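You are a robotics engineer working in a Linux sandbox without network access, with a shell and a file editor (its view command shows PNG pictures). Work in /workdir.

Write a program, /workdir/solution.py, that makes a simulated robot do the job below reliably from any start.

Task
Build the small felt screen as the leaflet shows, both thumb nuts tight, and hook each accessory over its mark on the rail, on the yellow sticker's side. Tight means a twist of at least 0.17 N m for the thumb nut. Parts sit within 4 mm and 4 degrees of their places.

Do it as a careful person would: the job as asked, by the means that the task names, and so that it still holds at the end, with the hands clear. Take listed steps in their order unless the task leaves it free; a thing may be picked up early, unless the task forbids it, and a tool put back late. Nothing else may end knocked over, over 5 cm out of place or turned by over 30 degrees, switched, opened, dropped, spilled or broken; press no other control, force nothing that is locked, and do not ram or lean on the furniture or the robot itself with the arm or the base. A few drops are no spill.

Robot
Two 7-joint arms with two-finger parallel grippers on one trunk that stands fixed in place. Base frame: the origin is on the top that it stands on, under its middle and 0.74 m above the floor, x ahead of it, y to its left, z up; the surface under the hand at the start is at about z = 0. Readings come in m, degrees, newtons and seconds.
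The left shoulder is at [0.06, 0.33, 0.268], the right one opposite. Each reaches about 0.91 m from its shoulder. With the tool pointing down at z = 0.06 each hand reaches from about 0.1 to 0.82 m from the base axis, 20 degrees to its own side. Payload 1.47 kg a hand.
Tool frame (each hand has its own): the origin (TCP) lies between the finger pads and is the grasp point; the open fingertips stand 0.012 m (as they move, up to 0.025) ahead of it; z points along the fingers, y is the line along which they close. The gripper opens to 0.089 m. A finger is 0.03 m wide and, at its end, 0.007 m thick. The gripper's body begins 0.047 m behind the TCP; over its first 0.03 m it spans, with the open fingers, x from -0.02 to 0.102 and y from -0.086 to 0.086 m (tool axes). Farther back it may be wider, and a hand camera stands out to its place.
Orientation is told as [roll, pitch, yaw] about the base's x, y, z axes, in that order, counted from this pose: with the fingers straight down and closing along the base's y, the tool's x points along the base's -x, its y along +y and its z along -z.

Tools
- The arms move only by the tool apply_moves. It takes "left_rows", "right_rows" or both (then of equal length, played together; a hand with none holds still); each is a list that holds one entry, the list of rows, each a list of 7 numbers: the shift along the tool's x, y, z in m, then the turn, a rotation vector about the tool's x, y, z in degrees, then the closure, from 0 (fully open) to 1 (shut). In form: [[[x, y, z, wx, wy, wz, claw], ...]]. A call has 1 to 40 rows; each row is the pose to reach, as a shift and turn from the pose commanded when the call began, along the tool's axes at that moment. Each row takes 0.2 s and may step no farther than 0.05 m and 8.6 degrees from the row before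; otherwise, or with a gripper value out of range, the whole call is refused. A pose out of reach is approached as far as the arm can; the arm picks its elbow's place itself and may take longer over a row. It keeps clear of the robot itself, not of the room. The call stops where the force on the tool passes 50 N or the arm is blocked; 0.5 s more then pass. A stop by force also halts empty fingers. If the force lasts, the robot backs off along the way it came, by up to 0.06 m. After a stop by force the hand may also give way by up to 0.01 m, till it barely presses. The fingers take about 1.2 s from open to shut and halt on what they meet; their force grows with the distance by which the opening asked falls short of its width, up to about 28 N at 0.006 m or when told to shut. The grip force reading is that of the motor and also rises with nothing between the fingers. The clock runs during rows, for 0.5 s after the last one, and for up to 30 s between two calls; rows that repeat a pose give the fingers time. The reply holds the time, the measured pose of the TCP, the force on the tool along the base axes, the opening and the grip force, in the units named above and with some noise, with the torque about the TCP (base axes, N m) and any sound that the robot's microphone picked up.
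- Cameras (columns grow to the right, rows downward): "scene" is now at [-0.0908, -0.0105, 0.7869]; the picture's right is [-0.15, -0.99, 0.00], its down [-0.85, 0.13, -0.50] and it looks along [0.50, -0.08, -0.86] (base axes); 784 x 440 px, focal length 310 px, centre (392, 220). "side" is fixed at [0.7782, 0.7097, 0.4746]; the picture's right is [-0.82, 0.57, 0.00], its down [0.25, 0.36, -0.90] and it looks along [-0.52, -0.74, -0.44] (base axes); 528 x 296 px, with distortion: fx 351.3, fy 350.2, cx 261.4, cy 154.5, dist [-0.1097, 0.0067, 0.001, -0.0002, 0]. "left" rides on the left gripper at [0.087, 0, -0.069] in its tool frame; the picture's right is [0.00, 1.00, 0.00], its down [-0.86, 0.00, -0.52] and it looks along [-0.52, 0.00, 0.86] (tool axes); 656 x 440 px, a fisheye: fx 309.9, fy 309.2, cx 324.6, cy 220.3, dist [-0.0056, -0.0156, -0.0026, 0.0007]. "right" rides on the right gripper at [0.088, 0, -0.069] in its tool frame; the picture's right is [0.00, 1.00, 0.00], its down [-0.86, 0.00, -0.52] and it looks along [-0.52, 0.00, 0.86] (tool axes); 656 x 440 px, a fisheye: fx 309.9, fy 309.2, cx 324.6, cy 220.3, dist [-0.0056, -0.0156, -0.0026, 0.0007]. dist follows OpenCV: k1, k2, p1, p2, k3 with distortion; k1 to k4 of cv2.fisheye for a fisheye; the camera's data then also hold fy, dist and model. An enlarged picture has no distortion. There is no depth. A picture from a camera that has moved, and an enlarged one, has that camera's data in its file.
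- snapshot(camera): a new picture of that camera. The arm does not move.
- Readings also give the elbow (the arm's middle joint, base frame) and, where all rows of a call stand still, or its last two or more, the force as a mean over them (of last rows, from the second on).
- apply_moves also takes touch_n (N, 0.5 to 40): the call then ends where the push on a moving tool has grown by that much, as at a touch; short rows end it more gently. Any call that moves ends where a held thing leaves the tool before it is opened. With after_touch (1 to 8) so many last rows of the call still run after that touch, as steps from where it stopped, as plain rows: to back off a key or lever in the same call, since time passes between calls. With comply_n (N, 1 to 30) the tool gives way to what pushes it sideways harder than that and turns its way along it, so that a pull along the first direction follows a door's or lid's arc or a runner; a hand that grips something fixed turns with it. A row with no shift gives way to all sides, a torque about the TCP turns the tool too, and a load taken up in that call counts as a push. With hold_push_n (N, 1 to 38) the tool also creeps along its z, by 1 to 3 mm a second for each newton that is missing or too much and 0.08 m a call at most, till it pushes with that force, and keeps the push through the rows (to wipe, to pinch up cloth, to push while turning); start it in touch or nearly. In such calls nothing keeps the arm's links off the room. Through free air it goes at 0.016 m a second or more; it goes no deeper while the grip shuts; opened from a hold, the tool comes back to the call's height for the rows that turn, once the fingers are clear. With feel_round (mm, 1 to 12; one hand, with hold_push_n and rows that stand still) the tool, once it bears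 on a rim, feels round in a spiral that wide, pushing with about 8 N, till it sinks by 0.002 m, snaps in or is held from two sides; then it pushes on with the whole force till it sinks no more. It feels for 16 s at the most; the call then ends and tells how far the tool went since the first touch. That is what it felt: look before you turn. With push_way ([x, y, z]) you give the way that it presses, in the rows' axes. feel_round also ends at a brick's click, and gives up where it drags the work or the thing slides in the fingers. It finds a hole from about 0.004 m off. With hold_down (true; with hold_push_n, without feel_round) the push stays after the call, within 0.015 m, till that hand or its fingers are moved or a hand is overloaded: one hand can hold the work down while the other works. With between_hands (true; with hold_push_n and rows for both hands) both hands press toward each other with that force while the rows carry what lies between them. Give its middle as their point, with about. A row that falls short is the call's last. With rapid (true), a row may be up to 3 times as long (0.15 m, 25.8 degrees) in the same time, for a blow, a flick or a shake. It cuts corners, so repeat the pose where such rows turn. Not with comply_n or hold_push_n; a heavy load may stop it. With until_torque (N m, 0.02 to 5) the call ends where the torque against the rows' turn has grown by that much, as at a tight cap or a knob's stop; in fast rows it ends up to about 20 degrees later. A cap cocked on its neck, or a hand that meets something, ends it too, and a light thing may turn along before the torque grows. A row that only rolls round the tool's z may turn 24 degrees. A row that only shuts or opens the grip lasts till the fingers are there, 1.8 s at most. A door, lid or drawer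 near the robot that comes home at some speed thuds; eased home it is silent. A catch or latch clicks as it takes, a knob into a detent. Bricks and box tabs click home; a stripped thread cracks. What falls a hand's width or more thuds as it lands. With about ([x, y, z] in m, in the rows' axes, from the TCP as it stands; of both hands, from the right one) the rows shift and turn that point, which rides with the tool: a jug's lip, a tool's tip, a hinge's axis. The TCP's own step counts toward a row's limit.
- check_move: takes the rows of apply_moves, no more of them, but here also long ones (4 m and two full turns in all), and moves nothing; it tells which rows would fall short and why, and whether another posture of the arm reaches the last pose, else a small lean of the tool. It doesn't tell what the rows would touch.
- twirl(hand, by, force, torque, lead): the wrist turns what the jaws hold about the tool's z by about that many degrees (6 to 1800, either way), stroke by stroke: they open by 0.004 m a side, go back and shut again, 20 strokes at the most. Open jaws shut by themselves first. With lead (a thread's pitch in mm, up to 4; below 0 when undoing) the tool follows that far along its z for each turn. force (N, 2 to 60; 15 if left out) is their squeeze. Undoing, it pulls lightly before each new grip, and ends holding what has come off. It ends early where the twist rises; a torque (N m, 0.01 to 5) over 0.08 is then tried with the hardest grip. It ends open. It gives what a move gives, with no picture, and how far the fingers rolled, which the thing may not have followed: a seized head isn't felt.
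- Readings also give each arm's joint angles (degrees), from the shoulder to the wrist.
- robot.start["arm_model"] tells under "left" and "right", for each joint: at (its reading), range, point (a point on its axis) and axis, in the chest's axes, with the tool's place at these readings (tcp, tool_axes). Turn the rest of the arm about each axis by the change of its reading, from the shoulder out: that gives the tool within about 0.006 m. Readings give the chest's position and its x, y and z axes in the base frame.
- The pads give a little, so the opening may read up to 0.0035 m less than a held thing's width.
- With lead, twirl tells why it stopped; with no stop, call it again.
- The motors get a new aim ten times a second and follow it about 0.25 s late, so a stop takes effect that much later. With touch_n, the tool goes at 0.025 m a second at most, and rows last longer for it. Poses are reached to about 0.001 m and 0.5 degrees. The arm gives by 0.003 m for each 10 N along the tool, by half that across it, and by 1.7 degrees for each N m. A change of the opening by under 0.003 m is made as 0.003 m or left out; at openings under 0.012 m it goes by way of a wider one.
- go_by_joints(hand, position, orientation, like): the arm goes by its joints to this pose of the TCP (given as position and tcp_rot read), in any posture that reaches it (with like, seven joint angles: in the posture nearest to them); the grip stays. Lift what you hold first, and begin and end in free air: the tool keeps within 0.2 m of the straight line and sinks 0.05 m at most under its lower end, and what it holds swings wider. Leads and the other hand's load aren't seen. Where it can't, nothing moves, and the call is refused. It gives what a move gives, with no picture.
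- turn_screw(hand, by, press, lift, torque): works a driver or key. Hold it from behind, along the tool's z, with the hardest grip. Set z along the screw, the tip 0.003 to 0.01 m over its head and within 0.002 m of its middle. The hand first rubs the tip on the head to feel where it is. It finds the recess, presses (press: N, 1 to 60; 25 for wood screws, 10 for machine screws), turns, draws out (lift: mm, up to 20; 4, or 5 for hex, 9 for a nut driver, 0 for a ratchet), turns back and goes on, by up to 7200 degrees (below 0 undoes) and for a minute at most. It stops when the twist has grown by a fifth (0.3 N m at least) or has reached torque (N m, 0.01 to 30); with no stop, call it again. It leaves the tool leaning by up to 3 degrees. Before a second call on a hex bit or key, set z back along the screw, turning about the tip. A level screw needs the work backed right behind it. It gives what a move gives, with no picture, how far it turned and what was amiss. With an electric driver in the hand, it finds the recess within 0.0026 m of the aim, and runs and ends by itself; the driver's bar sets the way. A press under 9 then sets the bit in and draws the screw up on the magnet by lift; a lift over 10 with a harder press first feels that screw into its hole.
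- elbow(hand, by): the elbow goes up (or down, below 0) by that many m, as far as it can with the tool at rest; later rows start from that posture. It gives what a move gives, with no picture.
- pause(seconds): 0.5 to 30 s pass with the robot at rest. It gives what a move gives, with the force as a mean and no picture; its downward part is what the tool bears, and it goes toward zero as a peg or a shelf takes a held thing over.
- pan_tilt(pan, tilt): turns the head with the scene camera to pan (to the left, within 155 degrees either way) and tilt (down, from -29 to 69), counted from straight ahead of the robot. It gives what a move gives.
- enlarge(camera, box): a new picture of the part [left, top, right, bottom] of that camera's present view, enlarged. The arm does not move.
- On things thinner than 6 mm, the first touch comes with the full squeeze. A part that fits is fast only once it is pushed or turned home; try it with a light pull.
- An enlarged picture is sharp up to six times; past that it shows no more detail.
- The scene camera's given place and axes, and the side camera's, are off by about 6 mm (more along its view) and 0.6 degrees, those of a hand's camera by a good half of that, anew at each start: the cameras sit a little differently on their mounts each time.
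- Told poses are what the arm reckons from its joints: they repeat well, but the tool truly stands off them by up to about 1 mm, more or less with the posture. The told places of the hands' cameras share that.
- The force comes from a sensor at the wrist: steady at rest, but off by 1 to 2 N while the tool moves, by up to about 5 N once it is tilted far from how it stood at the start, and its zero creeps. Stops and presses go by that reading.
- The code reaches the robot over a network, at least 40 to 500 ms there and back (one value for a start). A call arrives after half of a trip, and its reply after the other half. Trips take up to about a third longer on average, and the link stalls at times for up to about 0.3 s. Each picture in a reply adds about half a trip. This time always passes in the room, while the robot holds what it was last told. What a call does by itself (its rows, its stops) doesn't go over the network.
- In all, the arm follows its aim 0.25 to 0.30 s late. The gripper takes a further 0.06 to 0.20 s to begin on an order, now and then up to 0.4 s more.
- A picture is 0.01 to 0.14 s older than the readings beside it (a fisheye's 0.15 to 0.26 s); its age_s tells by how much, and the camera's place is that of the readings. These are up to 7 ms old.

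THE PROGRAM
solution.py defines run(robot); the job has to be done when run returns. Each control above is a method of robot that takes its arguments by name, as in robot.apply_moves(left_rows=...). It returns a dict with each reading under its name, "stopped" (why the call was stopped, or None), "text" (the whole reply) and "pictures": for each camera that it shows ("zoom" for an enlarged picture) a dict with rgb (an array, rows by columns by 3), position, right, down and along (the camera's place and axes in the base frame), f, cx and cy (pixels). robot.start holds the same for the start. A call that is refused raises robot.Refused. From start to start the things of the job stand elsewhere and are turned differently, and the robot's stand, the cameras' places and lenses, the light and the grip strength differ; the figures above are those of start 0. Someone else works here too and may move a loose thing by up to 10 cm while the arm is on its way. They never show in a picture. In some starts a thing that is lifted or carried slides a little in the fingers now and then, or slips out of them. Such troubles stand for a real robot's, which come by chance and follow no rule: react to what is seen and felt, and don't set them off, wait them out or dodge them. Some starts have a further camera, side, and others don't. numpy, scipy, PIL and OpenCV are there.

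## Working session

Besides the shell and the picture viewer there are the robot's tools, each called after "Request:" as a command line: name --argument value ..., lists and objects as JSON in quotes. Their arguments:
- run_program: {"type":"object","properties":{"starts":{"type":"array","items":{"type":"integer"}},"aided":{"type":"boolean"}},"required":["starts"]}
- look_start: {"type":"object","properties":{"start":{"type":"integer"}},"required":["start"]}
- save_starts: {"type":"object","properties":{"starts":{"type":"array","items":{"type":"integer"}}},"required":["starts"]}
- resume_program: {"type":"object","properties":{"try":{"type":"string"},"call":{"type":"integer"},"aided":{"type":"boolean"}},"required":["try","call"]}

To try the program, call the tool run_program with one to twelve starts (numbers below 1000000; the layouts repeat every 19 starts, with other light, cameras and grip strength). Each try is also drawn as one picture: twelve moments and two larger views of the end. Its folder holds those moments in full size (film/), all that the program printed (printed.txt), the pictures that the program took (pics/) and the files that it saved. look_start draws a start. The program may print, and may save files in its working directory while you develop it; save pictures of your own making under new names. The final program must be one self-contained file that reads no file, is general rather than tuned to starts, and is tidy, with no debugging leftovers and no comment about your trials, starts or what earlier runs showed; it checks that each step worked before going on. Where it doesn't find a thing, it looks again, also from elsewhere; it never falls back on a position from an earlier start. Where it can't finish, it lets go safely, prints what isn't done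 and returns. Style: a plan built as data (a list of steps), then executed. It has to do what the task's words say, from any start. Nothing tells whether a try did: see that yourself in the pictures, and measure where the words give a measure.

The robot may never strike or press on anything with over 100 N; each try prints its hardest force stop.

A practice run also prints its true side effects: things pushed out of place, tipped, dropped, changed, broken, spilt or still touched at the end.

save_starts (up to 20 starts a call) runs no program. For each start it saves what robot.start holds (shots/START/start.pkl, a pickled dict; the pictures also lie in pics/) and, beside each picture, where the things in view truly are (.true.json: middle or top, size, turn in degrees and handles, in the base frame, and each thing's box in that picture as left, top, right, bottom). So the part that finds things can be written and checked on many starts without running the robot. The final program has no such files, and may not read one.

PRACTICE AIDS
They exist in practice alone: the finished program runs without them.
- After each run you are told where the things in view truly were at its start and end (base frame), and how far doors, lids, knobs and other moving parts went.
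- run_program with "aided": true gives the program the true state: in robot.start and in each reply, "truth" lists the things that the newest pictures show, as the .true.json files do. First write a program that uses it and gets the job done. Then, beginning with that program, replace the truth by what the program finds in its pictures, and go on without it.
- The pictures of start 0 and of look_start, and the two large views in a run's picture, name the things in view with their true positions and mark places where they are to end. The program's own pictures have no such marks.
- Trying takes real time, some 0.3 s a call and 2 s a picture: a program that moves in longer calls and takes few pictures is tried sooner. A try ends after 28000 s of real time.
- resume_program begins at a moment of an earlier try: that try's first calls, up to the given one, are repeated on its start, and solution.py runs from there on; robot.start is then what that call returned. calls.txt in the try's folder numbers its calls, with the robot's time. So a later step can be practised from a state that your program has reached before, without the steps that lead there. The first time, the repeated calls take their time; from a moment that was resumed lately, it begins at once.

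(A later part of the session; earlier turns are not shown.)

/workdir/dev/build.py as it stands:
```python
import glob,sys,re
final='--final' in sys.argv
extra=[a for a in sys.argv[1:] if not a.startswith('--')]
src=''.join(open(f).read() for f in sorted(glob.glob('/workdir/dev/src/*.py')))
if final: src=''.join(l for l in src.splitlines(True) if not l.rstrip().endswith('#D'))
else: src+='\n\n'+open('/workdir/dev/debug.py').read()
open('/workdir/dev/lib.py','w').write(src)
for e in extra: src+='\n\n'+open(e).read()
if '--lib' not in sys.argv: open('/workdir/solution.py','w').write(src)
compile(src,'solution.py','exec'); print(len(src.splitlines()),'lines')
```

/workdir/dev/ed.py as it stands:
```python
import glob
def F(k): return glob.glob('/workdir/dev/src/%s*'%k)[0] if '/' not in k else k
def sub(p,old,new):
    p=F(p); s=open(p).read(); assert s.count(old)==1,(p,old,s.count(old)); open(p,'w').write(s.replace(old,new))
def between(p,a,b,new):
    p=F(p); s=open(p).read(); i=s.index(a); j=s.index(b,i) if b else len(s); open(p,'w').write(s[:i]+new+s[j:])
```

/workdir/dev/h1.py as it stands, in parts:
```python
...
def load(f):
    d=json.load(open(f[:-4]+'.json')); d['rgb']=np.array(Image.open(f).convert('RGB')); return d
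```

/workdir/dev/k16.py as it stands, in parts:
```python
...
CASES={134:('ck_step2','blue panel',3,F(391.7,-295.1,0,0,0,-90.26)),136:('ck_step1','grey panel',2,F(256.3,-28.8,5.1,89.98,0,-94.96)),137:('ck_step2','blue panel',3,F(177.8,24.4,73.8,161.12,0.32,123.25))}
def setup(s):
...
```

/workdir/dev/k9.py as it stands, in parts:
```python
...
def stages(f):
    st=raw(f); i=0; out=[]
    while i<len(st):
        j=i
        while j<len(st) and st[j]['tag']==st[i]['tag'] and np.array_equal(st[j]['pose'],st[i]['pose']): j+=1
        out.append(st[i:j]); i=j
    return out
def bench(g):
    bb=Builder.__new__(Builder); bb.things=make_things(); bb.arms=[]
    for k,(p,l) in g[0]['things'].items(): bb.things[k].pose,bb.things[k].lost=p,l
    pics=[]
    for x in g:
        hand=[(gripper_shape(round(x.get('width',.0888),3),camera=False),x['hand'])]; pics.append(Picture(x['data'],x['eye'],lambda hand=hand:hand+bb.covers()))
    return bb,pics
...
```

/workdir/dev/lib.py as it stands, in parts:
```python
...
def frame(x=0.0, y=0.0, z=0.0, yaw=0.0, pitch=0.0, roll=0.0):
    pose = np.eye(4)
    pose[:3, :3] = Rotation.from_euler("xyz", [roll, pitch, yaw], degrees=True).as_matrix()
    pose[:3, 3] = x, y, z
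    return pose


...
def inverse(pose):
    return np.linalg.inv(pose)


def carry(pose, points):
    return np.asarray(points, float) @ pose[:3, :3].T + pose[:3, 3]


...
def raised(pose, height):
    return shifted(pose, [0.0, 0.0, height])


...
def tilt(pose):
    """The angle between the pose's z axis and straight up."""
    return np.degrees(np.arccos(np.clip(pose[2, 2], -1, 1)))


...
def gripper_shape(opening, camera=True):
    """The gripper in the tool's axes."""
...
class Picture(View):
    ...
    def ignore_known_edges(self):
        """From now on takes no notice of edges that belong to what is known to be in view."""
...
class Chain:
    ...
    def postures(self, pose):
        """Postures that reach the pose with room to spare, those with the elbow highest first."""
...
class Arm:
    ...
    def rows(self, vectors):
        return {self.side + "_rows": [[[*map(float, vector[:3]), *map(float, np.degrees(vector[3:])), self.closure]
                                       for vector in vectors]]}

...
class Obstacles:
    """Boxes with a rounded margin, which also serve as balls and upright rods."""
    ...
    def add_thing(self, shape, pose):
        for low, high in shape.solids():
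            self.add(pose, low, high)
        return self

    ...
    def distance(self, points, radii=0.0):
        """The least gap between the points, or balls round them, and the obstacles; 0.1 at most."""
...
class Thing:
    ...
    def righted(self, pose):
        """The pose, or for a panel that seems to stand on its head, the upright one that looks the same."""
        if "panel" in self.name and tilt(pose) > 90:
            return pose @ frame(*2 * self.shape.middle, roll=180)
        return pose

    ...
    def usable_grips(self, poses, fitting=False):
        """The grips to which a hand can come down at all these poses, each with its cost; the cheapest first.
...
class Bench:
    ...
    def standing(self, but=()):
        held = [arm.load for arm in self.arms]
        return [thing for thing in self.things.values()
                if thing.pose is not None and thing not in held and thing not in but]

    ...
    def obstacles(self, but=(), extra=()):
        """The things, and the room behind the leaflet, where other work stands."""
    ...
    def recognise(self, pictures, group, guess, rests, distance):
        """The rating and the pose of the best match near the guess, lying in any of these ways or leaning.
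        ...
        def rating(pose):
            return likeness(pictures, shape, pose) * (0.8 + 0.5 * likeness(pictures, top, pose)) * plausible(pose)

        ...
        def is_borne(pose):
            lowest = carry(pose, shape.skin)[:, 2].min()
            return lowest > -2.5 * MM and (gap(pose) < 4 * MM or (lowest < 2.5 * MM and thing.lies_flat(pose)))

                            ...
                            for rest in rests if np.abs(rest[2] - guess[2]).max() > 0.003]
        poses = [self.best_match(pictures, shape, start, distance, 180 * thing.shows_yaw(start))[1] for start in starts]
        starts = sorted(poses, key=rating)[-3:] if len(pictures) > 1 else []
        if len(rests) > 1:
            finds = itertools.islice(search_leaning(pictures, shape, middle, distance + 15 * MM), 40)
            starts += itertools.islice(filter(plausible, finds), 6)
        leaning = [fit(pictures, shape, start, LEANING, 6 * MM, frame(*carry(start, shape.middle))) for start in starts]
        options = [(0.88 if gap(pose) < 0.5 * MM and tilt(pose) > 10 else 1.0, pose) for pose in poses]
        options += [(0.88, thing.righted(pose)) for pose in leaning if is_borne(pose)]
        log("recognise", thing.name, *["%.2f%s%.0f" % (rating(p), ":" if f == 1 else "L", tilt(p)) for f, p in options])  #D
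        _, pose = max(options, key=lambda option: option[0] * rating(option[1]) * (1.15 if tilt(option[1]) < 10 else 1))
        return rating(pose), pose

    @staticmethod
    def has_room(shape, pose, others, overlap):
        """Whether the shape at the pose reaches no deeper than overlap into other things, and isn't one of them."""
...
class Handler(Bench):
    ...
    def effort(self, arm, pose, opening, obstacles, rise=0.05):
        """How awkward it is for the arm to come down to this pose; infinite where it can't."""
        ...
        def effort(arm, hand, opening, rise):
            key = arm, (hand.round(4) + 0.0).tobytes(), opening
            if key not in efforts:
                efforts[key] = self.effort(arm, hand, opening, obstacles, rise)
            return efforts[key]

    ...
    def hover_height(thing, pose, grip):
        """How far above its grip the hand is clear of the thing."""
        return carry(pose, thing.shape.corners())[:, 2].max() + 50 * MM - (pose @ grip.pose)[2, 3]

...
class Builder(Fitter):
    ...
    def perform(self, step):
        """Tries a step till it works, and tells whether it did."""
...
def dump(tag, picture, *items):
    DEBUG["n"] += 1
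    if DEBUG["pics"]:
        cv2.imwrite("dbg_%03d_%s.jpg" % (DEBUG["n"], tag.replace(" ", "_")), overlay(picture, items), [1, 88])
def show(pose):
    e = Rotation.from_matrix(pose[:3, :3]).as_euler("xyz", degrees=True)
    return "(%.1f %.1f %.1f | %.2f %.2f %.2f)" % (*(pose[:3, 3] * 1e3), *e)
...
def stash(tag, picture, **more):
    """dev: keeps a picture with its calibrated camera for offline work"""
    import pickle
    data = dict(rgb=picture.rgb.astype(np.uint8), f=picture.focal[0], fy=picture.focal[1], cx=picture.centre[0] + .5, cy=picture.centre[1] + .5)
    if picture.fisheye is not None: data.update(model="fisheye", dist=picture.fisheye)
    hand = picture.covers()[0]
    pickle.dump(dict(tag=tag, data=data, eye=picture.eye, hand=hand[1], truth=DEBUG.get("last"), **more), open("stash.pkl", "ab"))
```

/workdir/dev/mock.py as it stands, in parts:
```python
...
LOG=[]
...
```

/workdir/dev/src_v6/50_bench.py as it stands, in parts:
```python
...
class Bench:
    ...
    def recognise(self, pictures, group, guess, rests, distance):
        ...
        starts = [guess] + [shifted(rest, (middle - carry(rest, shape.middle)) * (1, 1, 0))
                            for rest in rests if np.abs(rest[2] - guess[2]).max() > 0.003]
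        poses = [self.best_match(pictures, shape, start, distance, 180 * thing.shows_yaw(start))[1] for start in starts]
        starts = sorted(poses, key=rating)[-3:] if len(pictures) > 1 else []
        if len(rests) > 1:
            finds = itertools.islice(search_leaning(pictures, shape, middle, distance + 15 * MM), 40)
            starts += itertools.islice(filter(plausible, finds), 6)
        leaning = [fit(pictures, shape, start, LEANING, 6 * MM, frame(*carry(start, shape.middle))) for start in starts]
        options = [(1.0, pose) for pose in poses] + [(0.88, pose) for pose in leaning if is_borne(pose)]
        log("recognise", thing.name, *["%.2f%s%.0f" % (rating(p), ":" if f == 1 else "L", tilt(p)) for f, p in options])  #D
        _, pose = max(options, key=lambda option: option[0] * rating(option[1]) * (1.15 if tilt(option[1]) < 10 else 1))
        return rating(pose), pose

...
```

```bash
cd /workdir/dev && cat > k17.py <<'E'
from k9 import *
def job(s):
    g=stages('/workdir/runs/047_start%d/stash.pkl'%s)[-1]
    bb,pics=bench(g); name=g[0]['tag']
    for p in pics: p.ignore_known_edges()
    L=[]; lib.dump=lambda *a:None; lib.log=lambda *a,**k:(L.extend(a[2:]) if a[0]=='recognise' else None)
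    r,pose=bb.recognise(pics,{name:frame()},g[0]['pose'],bb.things[name].rests,.025)
    print('%d %.2f %s tilt %.0f'%(s,r,lib.show(pose),tilt(pose)),*L,flush=True)
    return s,pose
pickle.dump(dict(Pool(2).map(job,[134,136,137])),open('k17.pkl','wb'))
E
cat > k18.py <<'E'
from k16 import *
P=pickle.load(open('k17.pkl','rb'))
def job(s):
    CASES[s]=CASES[s][:3]+(P[s],)
    b,th,step=setup(s); LOG.clear(); t=time.process_time()
    ok=b.perform(step)
    return '%d %s %.0fs\n'%(s,ok,time.process_time()-t)+'\n'.join('    '+l[:130] for l in LOG if l.startswith(('TAKE','SETBACK','set down')))
from multiprocessing import Pool
for x in Pool(2).imap(job,list(CASES)): print(x,flush=True)
E
timeout 280 python3 k17.py; timeout 280 python3 k18.py
```

```text
134 1.01 (391.8 -294.9 1.5 | 0.03 -0.07 89.69) tilt 0 1.01:0 0.23L90 0.12L87 0.97L1 0.98L1 0.97L1 0.66L2 0.50L22 0.38L22
136 0.89 (256.3 -28.8 5.2 | 89.97 -0.09 -94.97) tilt 90 0.89L90 0.21:0 0.21L1 0.78L81 0.80L74 0.81L73 0.83L73 0.80L74 0.83L73 0.80L74
137 0.89 (195.9 35.7 11.5 | -18.87 0.33 123.26) tilt 19 0.71L161 0.23:0 0.03L90 0.31L89 0.53L4 0.89L19 0.89L19 0.89L19 0.89L19 0.57L18 0.89L19 0.89L19
134 True 2s
    TAKE blue panel right 9.343 (97.0 0.0 61.1 | 180.00 -30.00 180.00)
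    set down blue panel (0.0 0.0 -6.0 | 0.00 0.00 0.00) [0.0, 0.0, 0.0]
    TAKE blue panel right 0.002 (0.0 0.0 63.0 | 180.00 0.00 180.00)
136 False 7s
    SETBACK grey panel at +0 mm along the foot the grey panel is out of reach
    SETBACK grey panel at +0 mm along the foot the grey panel is out of reach
    SETBACK grey panel at +0 mm along the foot the grey panel is out of reach
    SETBACK grey panel at +0 mm along the foot the grey panel is out of reach
    SETBACK grey panel at +0 mm along the foot the grey panel is out of reach
    SETBACK grey panel at +0 mm along the foot the grey panel is out of reach
    SETBACK grey panel at +0 mm along the foot the grey panel is out of reach
137 False 23s
    SETBACK blue panel at +0 mm along the foot the blue panel is out of reach
    SETBACK blue panel at +0 mm along the foot the blue panel is out of reach
    SETBACK blue panel at +0 mm along the foot the blue panel is out of reach
    SETBACK blue panel at +0 mm along the foot the blue panel is out of reach
    SETBACK blue panel at +0 mm along the foot the blue panel is out of reach
    SETBACK blue panel at +0 mm along the foot the blue panel is out of reach
    SETBACK blue panel at +0 mm along the foot the blue panel is out of reach
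```

```bash
cd /workdir/dev && python3 - <<'E'
from ed import *
sub('50','''[(0.88, thing.righted(pose)) for pose in leaning if is_borne(pose)]''','''[(0.88, pose) for pose in leaning if is_borne(pose)]''')
sub('50','''        return rating(pose), pose

    @staticmethod
    def has_room''','''        return rating(pose), thing.righted(pose)

    @staticmethod
    def has_room''')
E
cd .. && python3 dev/build.py --lib > /dev/null; cd dev; timeout 280 python3 k17.py; cat > k19.py <<'E'
from k16 import *
P=pickle.load(open('k17.pkl','rb'))
for s in map(int,sys.argv[1:]):
    CASES[s]=CASES[s][:3]+(P[s],)
    b,th,step=setup(s); pose=th.pose
    print('==',s,'in foot',lib.show(inverse(b.foot)@pose),'foot',lib.show(b.foot))
    ob=b.obstacles([th]); rows=[]
    for c,g in th.usable_grips([pose,raised(pose,.1)]):
        h=pose@g.pose; sk=carry(h,gripper_shape(g.opening).skin); d=ob.distance(sk)
        near=min(b.standing([th]),key=lambda t:Obstacles().add_thing(t.shape,t.pose).distance(sk))
        rows.append((d,c,g,h,near.name))
    for d,c,g,h,nm in sorted(rows,key=lambda r:-r[0])[:8]:
        print('  %.1f'%c,lib.show(g.pose),g.opening,'lean %.0f'%(180-tilt(h)),[round(b.effort(a,h,g.opening,ob,b.hover_height(th,pose,g)),1) for a in b.arms],'%.1f'%(1e3*d),nm,[len(a.chain.postures(h)) for a in b.arms],(h[:3,3]*1e3).round())
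E
python3 k19.py 136 137
```

```text
134 1.01 (391.8 -294.9 1.5 | 0.03 -0.07 89.69) tilt 0 1.01:0 0.23L90 0.21L93 0.97L1 0.98L1 0.97L1 0.59L178 0.50L22 0.40L158
136 0.89 (256.3 -28.8 5.2 | 89.97 -0.09 -94.97) tilt 90 0.89L90 0.21:0 0.21L1 0.86L99 0.74L106 0.81L73 0.83L73 0.73L106 0.83L73 0.73L106
137 0.89 (195.9 35.7 11.5 | -18.87 0.33 123.26) tilt 19 0.71L161 0.23:0 0.03L90 0.39L91 0.53L4 0.71L161 0.71L161 0.89L19 0.71L161 0.39L162 0.71L161 0.89L19
== 136 in foot (-2.6 -23.6 5.3 | 89.97 -0.07 -0.72) foot (279.6 -33.1 -0.2 | 0.00 -0.02 -94.25)
  5.7 (128.0 17.7 33.0 | 90.00 0.00 0.00) 0.079 lean 0 [inf, inf] -2.8 foot [3, 5] [ 212. -153.   23.]
  5.7 (128.0 17.7 33.0 | -90.00 -0.00 180.00) 0.079 lean 0 [inf, inf] -2.8 foot [4, 3] [ 212. -153.   23.]
  3.7 (90.0 17.7 33.0 | 90.00 0.00 0.00) 0.079 lean 0 [inf, inf] -2.9 foot [4, 5] [ 216. -116.   23.]
  3.7 (90.0 17.7 33.0 | -90.00 -0.00 180.00) 0.079 lean 0 [inf, inf] -2.9 foot [5, 3] [ 216. -116.   23.]
  1.7 (40.0 17.7 33.0 | 90.00 0.00 0.00) 0.079 lean 0 [inf, inf] -2.9 foot [5, 5] [220. -66.  23.]
  1.7 (40.0 17.7 33.0 | -90.00 -0.00 180.00) 0.079 lean 0 [inf, inf] -2.9 foot [5, 4] [220. -66.  23.]
  8.1 (-132.1 19.4 33.0 | 90.00 -0.00 -15.00) 0.079 lean 15 [inf, inf] -3.0 foot [4, 5] [235. 106.  24.]
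  8.1 (-132.1 19.4 33.0 | -90.00 0.00 165.00) 0.079 lean 15 [inf, inf] -3.0 foot [5, 5] [235. 106.  24.]
== 137 in foot (74.2 -27.9 11.5 | -18.89 0.28 4.18) foot (207.5 -42.7 0.0 | 0.01 0.05 119.08)
  7.4 (131.6 -0.0 62.5 | 180.00 15.00 -0.00) 0.038 lean 24 [inf, inf] 6.2 second post [5, 0] [107. 135.  70.]
  8.2 (135.0 -0.0 61.1 | 180.00 30.00 -0.00) 0.038 lean 35 [inf, inf] 3.9 card pocket [5, 0] [105. 138.  69.]
  8.2 (135.0 0.0 61.1 | 180.00 -30.00 180.00) 0.038 lean 35 [inf, inf] 2.8 second post [1, 0] [105. 138.  69.]
  9.2 (137.9 0.0 58.9 | 180.00 -45.00 180.00) 0.038 lean 48 [inf, inf] 0.9 card pocket [1, 0] [104. 141.  66.]
  9.2 (137.9 -0.0 58.9 | 180.00 45.00 -0.00) 0.038 lean 48 [inf, inf] 0.9 card pocket [5, 0] [104. 141.  66.]
  7.1 (128.0 0.0 63.0 | 180.00 0.00 180.00) 0.038 lean 19 [inf, inf] -2.2 second post [1, 5] [108. 132.  70.]
  7.1 (128.0 0.0 63.0 | 180.00 0.00 -0.00) 0.038 lean 19 [inf, inf] -2.6 second post [5, 5] [108. 132.  70.]
  5.1 (90.0 0.0 63.0 | 180.00 0.00 -0.00) 0.038 lean 19 [inf, inf] -2.7 second post [5, 5] [129. 100.  71.]
```

```bash
cd /workdir/dev && cat > k17.py <<'E'
from k9 import *
def job(s):
    pose=None
    for g in stages('/workdir/runs/047_start%d/stash.pkl'%s)[-2:]:
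        bb,pics=bench(g); name=g[0]['tag']
        for p in pics: p.ignore_known_edges()
        L=[]; lib.dump=lambda *a:None; lib.log=lambda *a,**k:(L.extend(a[2:]) if a[0]=='recognise' else None)
        r,pose=bb.recognise(pics,{name:frame()},g[0]['pose'] if pose is None else pose,bb.things[name].rests,g[0]['distance'])
        print('%d %.2f %s tilt %.0f'%(s,r,lib.show(pose),tilt(pose)),*L,flush=True)
    return s,pose
pickle.dump(dict(Pool(2).map(job,[134,136,137])),open('k17.pkl','wb'))
E
timeout 280 python3 k17.py;python3 k19.py 136; timeout 200 python3 k18.py
```

```text
134 1.16 (391.9 -295.1 0.9 | 0.09 -0.11 -90.23) tilt 0 1.16:0 0.55L90 1.16L1
134 1.01 (391.7 -295.5 1.3 | 0.07 -0.07 89.64) tilt 0 1.01:0 0.22L90 0.21L93 0.97L1 0.97L1 0.98L1 0.49L177 0.45L173 0.66L21
136 0.97 (191.3 -23.7 4.8 | 73.85 0.06 85.03) tilt 74 0.94L90 0.16:0 0.70L99 0.97L74 0.97L74 0.97L74 0.97L74 0.97L74 0.80L74
137 0.15 (172.7 28.6 0.4 | 0.01 -0.03 122.43) tilt 0 0.15:0 0.05L90
137 0.89 (195.9 35.7 11.5 | -18.87 0.34 123.26) tilt 19 0.23:0 0.06L90 0.40L97 0.53L4 0.89L19 0.71L161 0.89L19 0.72L161 0.89L19 0.71L161
136 1.13 (191.7 -24.5 5.0 | 73.86 0.05 85.07) tilt 74 1.13:74 0.22:0 0.83L90 0.57L98 0.81L73 0.86L74 1.09L74 0.74L106 0.98L106 0.73L106 0.82L73
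== 136 in foot (-2.0 -88.3 5.2 | 73.86 0.03 179.32) foot (279.6 -33.1 -0.2 | 0.00 -0.02 -94.25)
  6.0 (-90.0 17.7 33.0 | 90.00 0.00 0.00) 0.089 lean 16 [np.float64(1.4), np.float64(1.5)] 22.1 foot [4, 3] [ 211. -116.   31.]
  4.6 (-44.0 17.7 33.0 | 90.00 0.00 0.00) 0.089 lean 16 [np.float64(0.3), inf] 22.0 foot [5, 3] [215. -71.  31.]
  4.6 (-44.0 17.7 33.0 | -90.00 -0.00 180.00) 0.089 lean 16 [np.float64(1.3), np.float64(0.0)] 22.0 foot [4, 5] [215. -71.  31.]
  6.0 (-90.0 17.7 33.0 | -90.00 -0.00 180.00) 0.089 lean 16 [np.float64(2.8), np.float64(0.0)] 16.6 blue panel [3, 5] [ 211. -116.   31.]
  8.0 (-128.0 17.7 33.0 | 90.00 0.00 0.00) 0.089 lean 16 [inf, np.float64(5.5)] 1.9 second post [0, 3] [ 207. -154.   31.]
  8.0 (-128.0 17.7 33.0 | -90.00 -0.00 180.00) 0.089 lean 16 [inf, np.float64(4.2)] 1.9 second post [0, 5] [ 207. -154.   31.]
134 True 2s
    TAKE blue panel right 9.502 (131.6 0.0 62.5 | 180.00 -15.00 180.00)
    set down blue panel (-0.0 -0.0 -6.0 | 0.00 0.00 0.00) [0.0, 0.0, 0.0]
    TAKE blue panel right 0.002 (0.0 0.0 63.0 | 180.00 0.00 180.00)
136 True 9s
    TAKE grey panel left 4.551 (-44.0 17.7 33.0 | -90.00 -0.00 180.00)
    set down grey panel (0.0 -0.0 -6.0 | -0.00 0.00 -0.00) [0.0, 0.0, 0.0]
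    TAKE grey panel right 0.001 (0.0 0.0 63.0 | 180.00 0.00 180.00)
137 False 21s
    SETBACK blue panel at +0 mm along the foot the blue panel is out of reach
    SETBACK blue panel at +0 mm along the foot the blue panel is out of reach
    SETBACK blue panel at +0 mm along the foot the blue panel is out of reach
    SETBACK blue panel at +0 mm along the foot the blue panel is out of reach
    SETBACK blue panel at +0 mm along the foot the blue panel is out of reach
    SETBACK blue panel at +0 mm along the foot the blue panel is out of reach
    SETBACK blue panel at +0 mm along the foot the blue panel is out of reach
```

```bash
cd /workdir && python3 dev/build.py --final && wc solution.py && awk 'length>120{print FILENAME": "NR": "length}' solution.py | wc -l && sed -n 1,125p solution.py
```

```text
2277 lines
  2277  13728 114599 solution.py
7
"""Builds the small felt screen of the leaflet and hangs its four accessories on the rail.

The parts are found by matching their models to the pictures. The job is the list PLAN; each
step fetches one part, lines it up with its place by the hand's camera, sets it in by touch and
checks the result. Lengths are in m and angles in degrees, except where a name or a comment says mm.
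"""
import collections
import copy
import functools
import itertools
from dataclasses import dataclass, replace

import cv2
import numpy as np
from scipy.spatial import ConvexHull, Delaunay
from scipy.spatial.transform import Rotation

MM = 0.001
FULL_OPENING = 0.0888


class Setback(Exception):
    """An attempt did not work out; the step may be tried again."""


class Refusal(Setback):
    """The robot did not accept a call, and nothing moved."""


class Mishap(Setback):
    """A setback that came by chance and says nothing against the way that was chosen."""


# ---------------------------------------------------------------- poses (4 x 4 matrices)

def frame(x=0.0, y=0.0, z=0.0, yaw=0.0, pitch=0.0, roll=0.0):
    pose = np.eye(4)
    pose[:3, :3] = Rotation.from_euler("xyz", [roll, pitch, yaw], degrees=True).as_matrix()
    pose[:3, 3] = x, y, z
    return pose


def nudge(vector):
    """The pose of a shift and a rotation vector in radians, or the poses of a list of them."""
    pose = np.tile(np.eye(4), (*np.shape(vector)[:-1], 1, 1))
    pose[..., :3, :3] = Rotation.from_rotvec(vector[..., 3:]).as_matrix()
    pose[..., :3, 3] = vector[..., :3]
    return pose


def as_vector(pose):
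    return np.r_[pose[:3, 3], Rotation.from_matrix(pose[:3, :3]).as_rotvec()]


def inverse(pose):
    return np.linalg.inv(pose)


def carry(pose, points):
    return np.asarray(points, float) @ pose[:3, :3].T + pose[:3, 3]


def carry_all(poses, points):
    return points @ poses[:, :3, :3].transpose(0, 2, 1) + poses[:, None, :3, 3]


def shifted(pose, shift):
    moved = pose.copy()
    moved[:3, 3] += shift
    return moved


def raised(pose, height):
    return shifted(pose, [0.0, 0.0, height])


def heading(pose):
    return np.degrees(np.arctan2(pose[1, 0], pose[0, 0]))


def tilt(pose):
    """The angle between the pose's z axis and straight up."""
    return np.degrees(np.arccos(np.clip(pose[2, 2], -1, 1)))


def level(pose, z=0.0):
    """The pose set upright at a height."""
    return frame(*pose[:2, 3], z, heading(pose))


def gap_between(a, b):
    """Distance and angle between two poses."""
    step = as_vector(inverse(a) @ b)
    return np.linalg.norm(step[:3]), np.degrees(np.linalg.norm(step[3:]))


def lengths(vectors):
    return np.linalg.norm(vectors, axis=-1)


def wrap(angle):
    return (angle + 180.0) % 360.0 - 180.0


FINGERS_DOWN = np.diag([-1.0, 1.0, -1.0, 1.0])


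# ---------------------------------------------------------------- models of the parts

class Shape:
    """A rigid thing as boxes and upright cylinders, with the edges and colours that a camera sees.

    The building methods take mm.
    """

    def __init__(self, colour=None):
        self.colour = colour
        self.boxes = np.zeros((0, 2, 3))
        self.drums = []
        self.points = np.zeros((0, 3))
        self.tangents = np.zeros((0, 3))
        self.labels = np.zeros(0, int)
        self.spots, self.marks = [], []
        self.members = [self]
```

```bash
cd /workdir && cat dev/src/40_motion.py | grep -v '#D$'
```

```text
# ---------------------------------------------------------------- the arms

def read_pose(reply, side):
    roll, pitch, yaw = reply[side + "_tcp_rot"]
    return frame(*reply[side + "_position"], yaw, pitch, roll) @ FINGERS_DOWN


def camera_pose(data):
    pose = frame(*data["position"])
    pose[:3, :3] = Rotation.from_matrix(np.transpose([data["right"], data["down"], data["along"]])).as_matrix()
    return pose


class Chain:
    """An arm's joints and links, from the robot's description of them."""

    def __init__(self, start, side):
        model, turn = start["arm_model"][side], np.array(start["chest axes"])
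        self.rest = np.array(model["at"])
        self.limits = np.array(model["range"])
        self.points = np.array(model["point"]) @ turn + start["chest position"]
        self.axes = np.array(model["axis"]) @ turn
        self.axes /= lengths(self.axes)[:, None]
        self.twists = np.zeros((7, 4, 4))
        self.twists[:, :3, :3] = np.cross(np.eye(3), self.axes[:, None])
        self.twists[:, :3, 3] = np.cross(self.points, self.axes)
        self.tool = read_pose(start, side)
        self.shoulder = self.points[1]
        shoulder, upper, elbow, wrist, flange = self.points[[1, 2, 3, 5, 6]]
        forearm = wrist + self.axes[4] * ((elbow - wrist) @ self.axes[4])
        limbs = [(1, shoulder, upper, 0.075), (3, elbow, forearm, 0.07), (3, forearm, wrist, 0.06),
                 (5, flange - 0.03 * self.tool[:3, 2], flange - 0.11 * self.tool[:3, 2], 0.05)]
        self.balls = [(link, np.linspace(a, b, int(lengths(b - a) / 0.05) + 2), radius)
                      for link, a, b, radius in limbs]

    def links(self, joints):
        """How each link has moved since the start, for a list of postures."""
        angles = np.radians(np.atleast_2d(joints) - self.rest)[..., None, None]
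        moved = np.eye(4) + np.sin(angles) * self.twists + (1 - np.cos(angles)) * (self.twists @ self.twists)
        for joint in range(1, 7):
            moved[:, joint] = moved[:, joint - 1] @ moved[:, joint]
        return moved

    def tool_poses(self, joints):
        return self.links(joints)[:, 6] @ self.tool

    def limbs(self, joints):
        """Centres (by posture) and radii of balls that cover the arm."""
        links = self.links(joints)
        centres = [carry_all(links[:, link], points) for link, points, _ in self.balls]
        return np.concatenate(centres, 1), np.concatenate([[radius] * len(p) for _, p, radius in self.balls])

    def postures(self, pose):
        """Postures that reach the pose with room to spare, those with the elbow highest first."""
        x, y = pose[:2, 3] - 0.2 * pose[:2, 2] - self.shoulder[:2]
        swivels = np.array([0.0, -25.0, 25.0, -50.0, 50.0])
        joints = np.tile([np.degrees(np.arctan2(y, x)) * self.axes[0, 2], 0, 0, 120, 0, 60, 0], (len(swivels), 1))
        joints[:, 2] = swivels
        joints[:, 0] -= swivels
        free = [0, 1, 3, 4, 5, 6]
        for turn in range(22):
            links = self.links(joints)
            tools = links[:, 6] @ self.tool
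            axes = np.einsum("njab,jb->nja", links[..., :3, :3], self.axes)
            points = np.einsum("njab,jb->nja", links[..., :3, :3], self.points) + links[..., :3, 3]
            twist = Rotation.from_matrix(pose[:3, :3] @ tools[:, :3, :3].transpose(0, 2, 1)).as_rotvec()
            error = np.c_[pose[:3, 3] - tools[:, :3, 3], 0.2 * twist]
            if turn < 2:
                joints[:, 6] += np.degrees((twist * axes[:, 6]).sum(1))
                continue
            if lengths(error).max() < 0.02 * MM:
                break
            slopes = np.concatenate([np.cross(axes, tools[:, None, :3, 3] - points), 0.2 * axes], 2)[:, free]
            step = np.linalg.solve(slopes @ slopes.transpose(0, 2, 1) + 1e-5 * np.eye(6), slopes @ error[..., None])
            joints[:, free] += np.degrees(step[..., 0] / np.maximum(np.abs(step).max(1) / 0.35, 1))
        joints = wrap(joints)
        spare = np.minimum(joints - self.limits[:, 0], self.limits[:, 1] - joints) > (5, 5, 5, 5, 5, 5, 9)
        return joints[(lengths(error) < 0.2 * MM) & spare.all(1) & (joints[:, 3] > 32) & (np.abs(joints[:, 4]) < 100)]


class Arm:
    """Moves one arm and takes pictures with its camera.

    load is the thing in its fingers, hold that thing's pose in the tool's axes, and berths are the
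    poses that it came from and is bound for.
    """

    def __init__(self, robot, side):
        self.robot, self.side = robot, side
        self.chain = Chain(robot.start, side)
        self.read(robot.start)
        self.aim = self.pose
        self.closure = 0.0
        self.lens = robot.start["pictures"][side]
        self.mount = inverse(self.pose) @ camera_pose(self.lens)
        self.load, self.hold, self.berths = None, None, []
        self.base = Obstacles()
        self.base.add(frame(*self.chain.shoulder[:2]), (0, 0, 0), (0, 0, 0.15), 0.062)
        self.base.add(frame(*self.chain.shoulder), (0, 0, -0.07), (0, 0, 0), 0.095)

    def read(self, reply):
        self.reply = reply
        self.pose = read_pose(reply, self.side)
        self.joints = np.array(reply[self.side + "_joint angles"], float)
        self.force = np.array(reply.get(self.side + "_mean force", reply[self.side + "_force"]), float)
        self.width = reply[self.side + "_width"]

    def call(self, control, **arguments):
        """Runs one of the robot's controls and tells why it stopped, if it did."""
        try:
            self.read(getattr(self.robot, control)(**arguments))
        except self.robot.Refused as refusal:
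            raise Refusal(f"the {self.side} arm cannot do that ({refusal})") from None
        self.aim, stopped = self.pose, self.reply["stopped"]
        if self.load and (self.width < 2.5 * MM or "left the tool" in (stopped or "")):
            thing, self.load = self.load, None
            below = level(self.pose @ self.hold)
            thing.pose = next((pose for pose in self.berths[::-1] if lengths((pose - below)[:2, 3]) < 0.06), below)
            thing.lost = True
            raise Mishap(f"the {thing.name} slipped out of the fingers")
        return stopped

    def rows(self, vectors):
        return {self.side + "_rows": [[[*map(float, vector[:3]), *map(float, np.degrees(vector[3:])), self.closure]
                                       for vector in vectors]]}

    def play(self, vectors, **options):
        """Runs rows of shift and turn, and keeps track of the pose that the arm aims at."""
        aim, before = self.aim @ nudge(vectors[-1]), self.force
        stopped = self.call("apply_moves", **self.rows(vectors), **options)
        distance, angle = gap_between(self.pose, aim)
        pressing = lengths(self.force - before) > 1.5 and distance < 8 * MM
        if not stopped and (pressing or (distance < 1.6 * MM and angle < 0.7)):
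            self.aim = aim
        return stopped

    def move(self, goal, pace=20 * MM, rest=1, **options):
        """Goes straight to the pose, by pace for each row, and rests there for some rows."""
        way = as_vector(inverse(self.aim) @ goal)
        count = int(np.clip(np.ceil(max(lengths(way[:3]) / pace, np.degrees(lengths(way[3:])) / 6)), 1, 40 - rest))
        return self.play([way * min(row / count, 1) for row in range(1, count + rest + 1)], **options)

    def reach(self, goal, pace=20 * MM, **options):
        """As move, but the arm has to get there."""
        stopped = self.move(goal, pace, **options)
        distance, angle = gap_between(self.pose, goal)
        if stopped or distance > 3 * MM or angle > 2:
            raise Setback(f"the {self.side} hand fell short ({stopped or 'out of reach'})")

    def steer(self, goal, point, pace=2 * MM, **options):
        """Goes to the pose, and shifts the hand till the point (in its axes) is over its place."""
        aim = goal
        for enough in (0.55, 0.55, 0.7, 0.85, 1.0, 1.2, 1.4):
            self.reach(aim, pace, **options)
            miss = (carry(goal, point) - carry(self.pose, point)) * (1, 1, 0)
            if np.abs(miss).max() < enough * MM:
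                break
            aim = shifted(aim, miss * 0.7)

    def rise(self, height, pace=8 * MM, **options):
        self.reach(raised(self.aim, height), pace, **options)

    def open_to(self, width):
        self.closure = float(np.clip(1 - width / FULL_OPENING, 0, 1))
        self.play(np.zeros((3, 6)))

    def swing(self, joints):
        """Goes to the posture joint by joint, in hops that are short enough to be nearly straight."""
        count = int(np.max(np.abs(joints - self.joints) / (35, 25, 35, 30, 35, 35, 120))) + 1
        for hop in np.linspace(self.joints, joints, count + 1)[1:]:
            goal = self.chain.tool_poses(hop)[0]
            turn = Rotation.from_matrix((goal @ FINGERS_DOWN)[:3, :3]).as_euler("xyz", degrees=True)
            try:
                stopped = self.call("go_by_joints", hand=self.side, position=goal[:3, 3].tolist(),
                                    orientation=turn.tolist(), like=hop.tolist())
            except Refusal:
                stopped = self.move(goal, touch_n=10)
            if stopped or gap_between(self.pose, goal)[0] > 10 * MM:
                raise Setback(f"the {self.side} arm was stopped ({stopped or 'out of reach'})")

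    def may_reach(self, pose):
        """Asks the robot whether it would let the hand go to the pose."""
        rows = self.rows([as_vector(inverse(self.aim) @ pose)])
        text = self.robot.check_move(**rows)["text"]
        return "every row is in reach" in text or "another posture of the arm reaches" in text

    def photograph(self, covers, points=None, margin=15 * MM):
        """An enlarged picture round the points, or the whole view if they fill much of it."""
        view, half = View(self.lens, self.pose @ self.mount), np.inf
        if points is not None:
            points = np.atleast_2d(points)
            pixels = np.clip(view.project(points), 0, view.size)
            half = max(np.ptp(pixels, axis=0).max() / 2 + margin / view.pixel_size(points.mean(0)), 50)
        if half > 150:
            data = self.robot.snapshot(camera=self.side)["pictures"][self.side]
        else:
            middle = np.clip((pixels.min(0) + pixels.max(0)) / 2, half, view.size - half)
            box = [int(value) for value in (*(middle - half), *(middle + half))]
            data = self.robot.enlarge(camera=self.side, box=box)["pictures"]["zoom"]
        hand = self.hand_and_load(camera=False)
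        return Picture(data, view.eye, lambda: hand + covers())

    def hand_and_load(self, camera=True):
        """Their shapes and poses."""
        load = [(self.load.shape, self.pose @ self.hold)] if self.load else []
        return [(gripper_shape(round(self.width, 3), camera), self.pose), *load]


# ---------------------------------------------------------------- free space

class Obstacles:
    """Boxes with a rounded margin, which also serve as balls and upright rods."""

    def __init__(self):
        self.poses, self.halves, self.radii = np.zeros((0, 4, 4)), np.zeros((0, 3)), np.zeros(0)

    def add(self, pose, low, high, radius=0.0):
        low, high = np.array(low, float), np.array(high, float)
        self.poses = np.vstack([self.poses, [shifted(pose, pose[:3, :3] @ (low + high) / 2)]])
        self.halves = np.vstack([self.halves, (high - low) / 2])
        self.radii = np.r_[self.radii, radius]

    def add_thing(self, shape, pose):
        for low, high in shape.solids():
            self.add(pose, low, high)
        return self

    def add_limbs(self, chain, joints):
        centres, radii = chain.limbs(joints)
        for centre, radius in zip(centres[0], radii):
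            self.add(frame(*centre), (0, 0, 0), (0, 0, 0), radius + 15 * MM)
        return self

    def distance(self, points, radii=0.0):
        """The least gap between the points, or balls round them, and the obstacles; 0.1 at most."""
        points, least = points.reshape(-1, 3).T.copy(), 0.1
        radii = np.tile(radii, points.shape[1] // np.size(radii))
        middles = self.poses[:, :3, 3]
        bounds = lengths(middles - np.clip(middles, points.min(1), points.max(1))) - lengths(self.halves) - self.radii
        for index in np.argsort(bounds):
            if bounds[index] - radii.max() > least:
                break
            local = self.poses[index, :3, :3].T @ (points - middles[index, :, None])
            beyond = np.abs(local) - self.halves[index, :, None]
            gaps = np.sqrt((np.maximum(beyond, 0) ** 2).sum(0)) + np.minimum(beyond.max(0), 0) - radii
            least = min(least, gaps.min() - self.radii[index])
        return least
```

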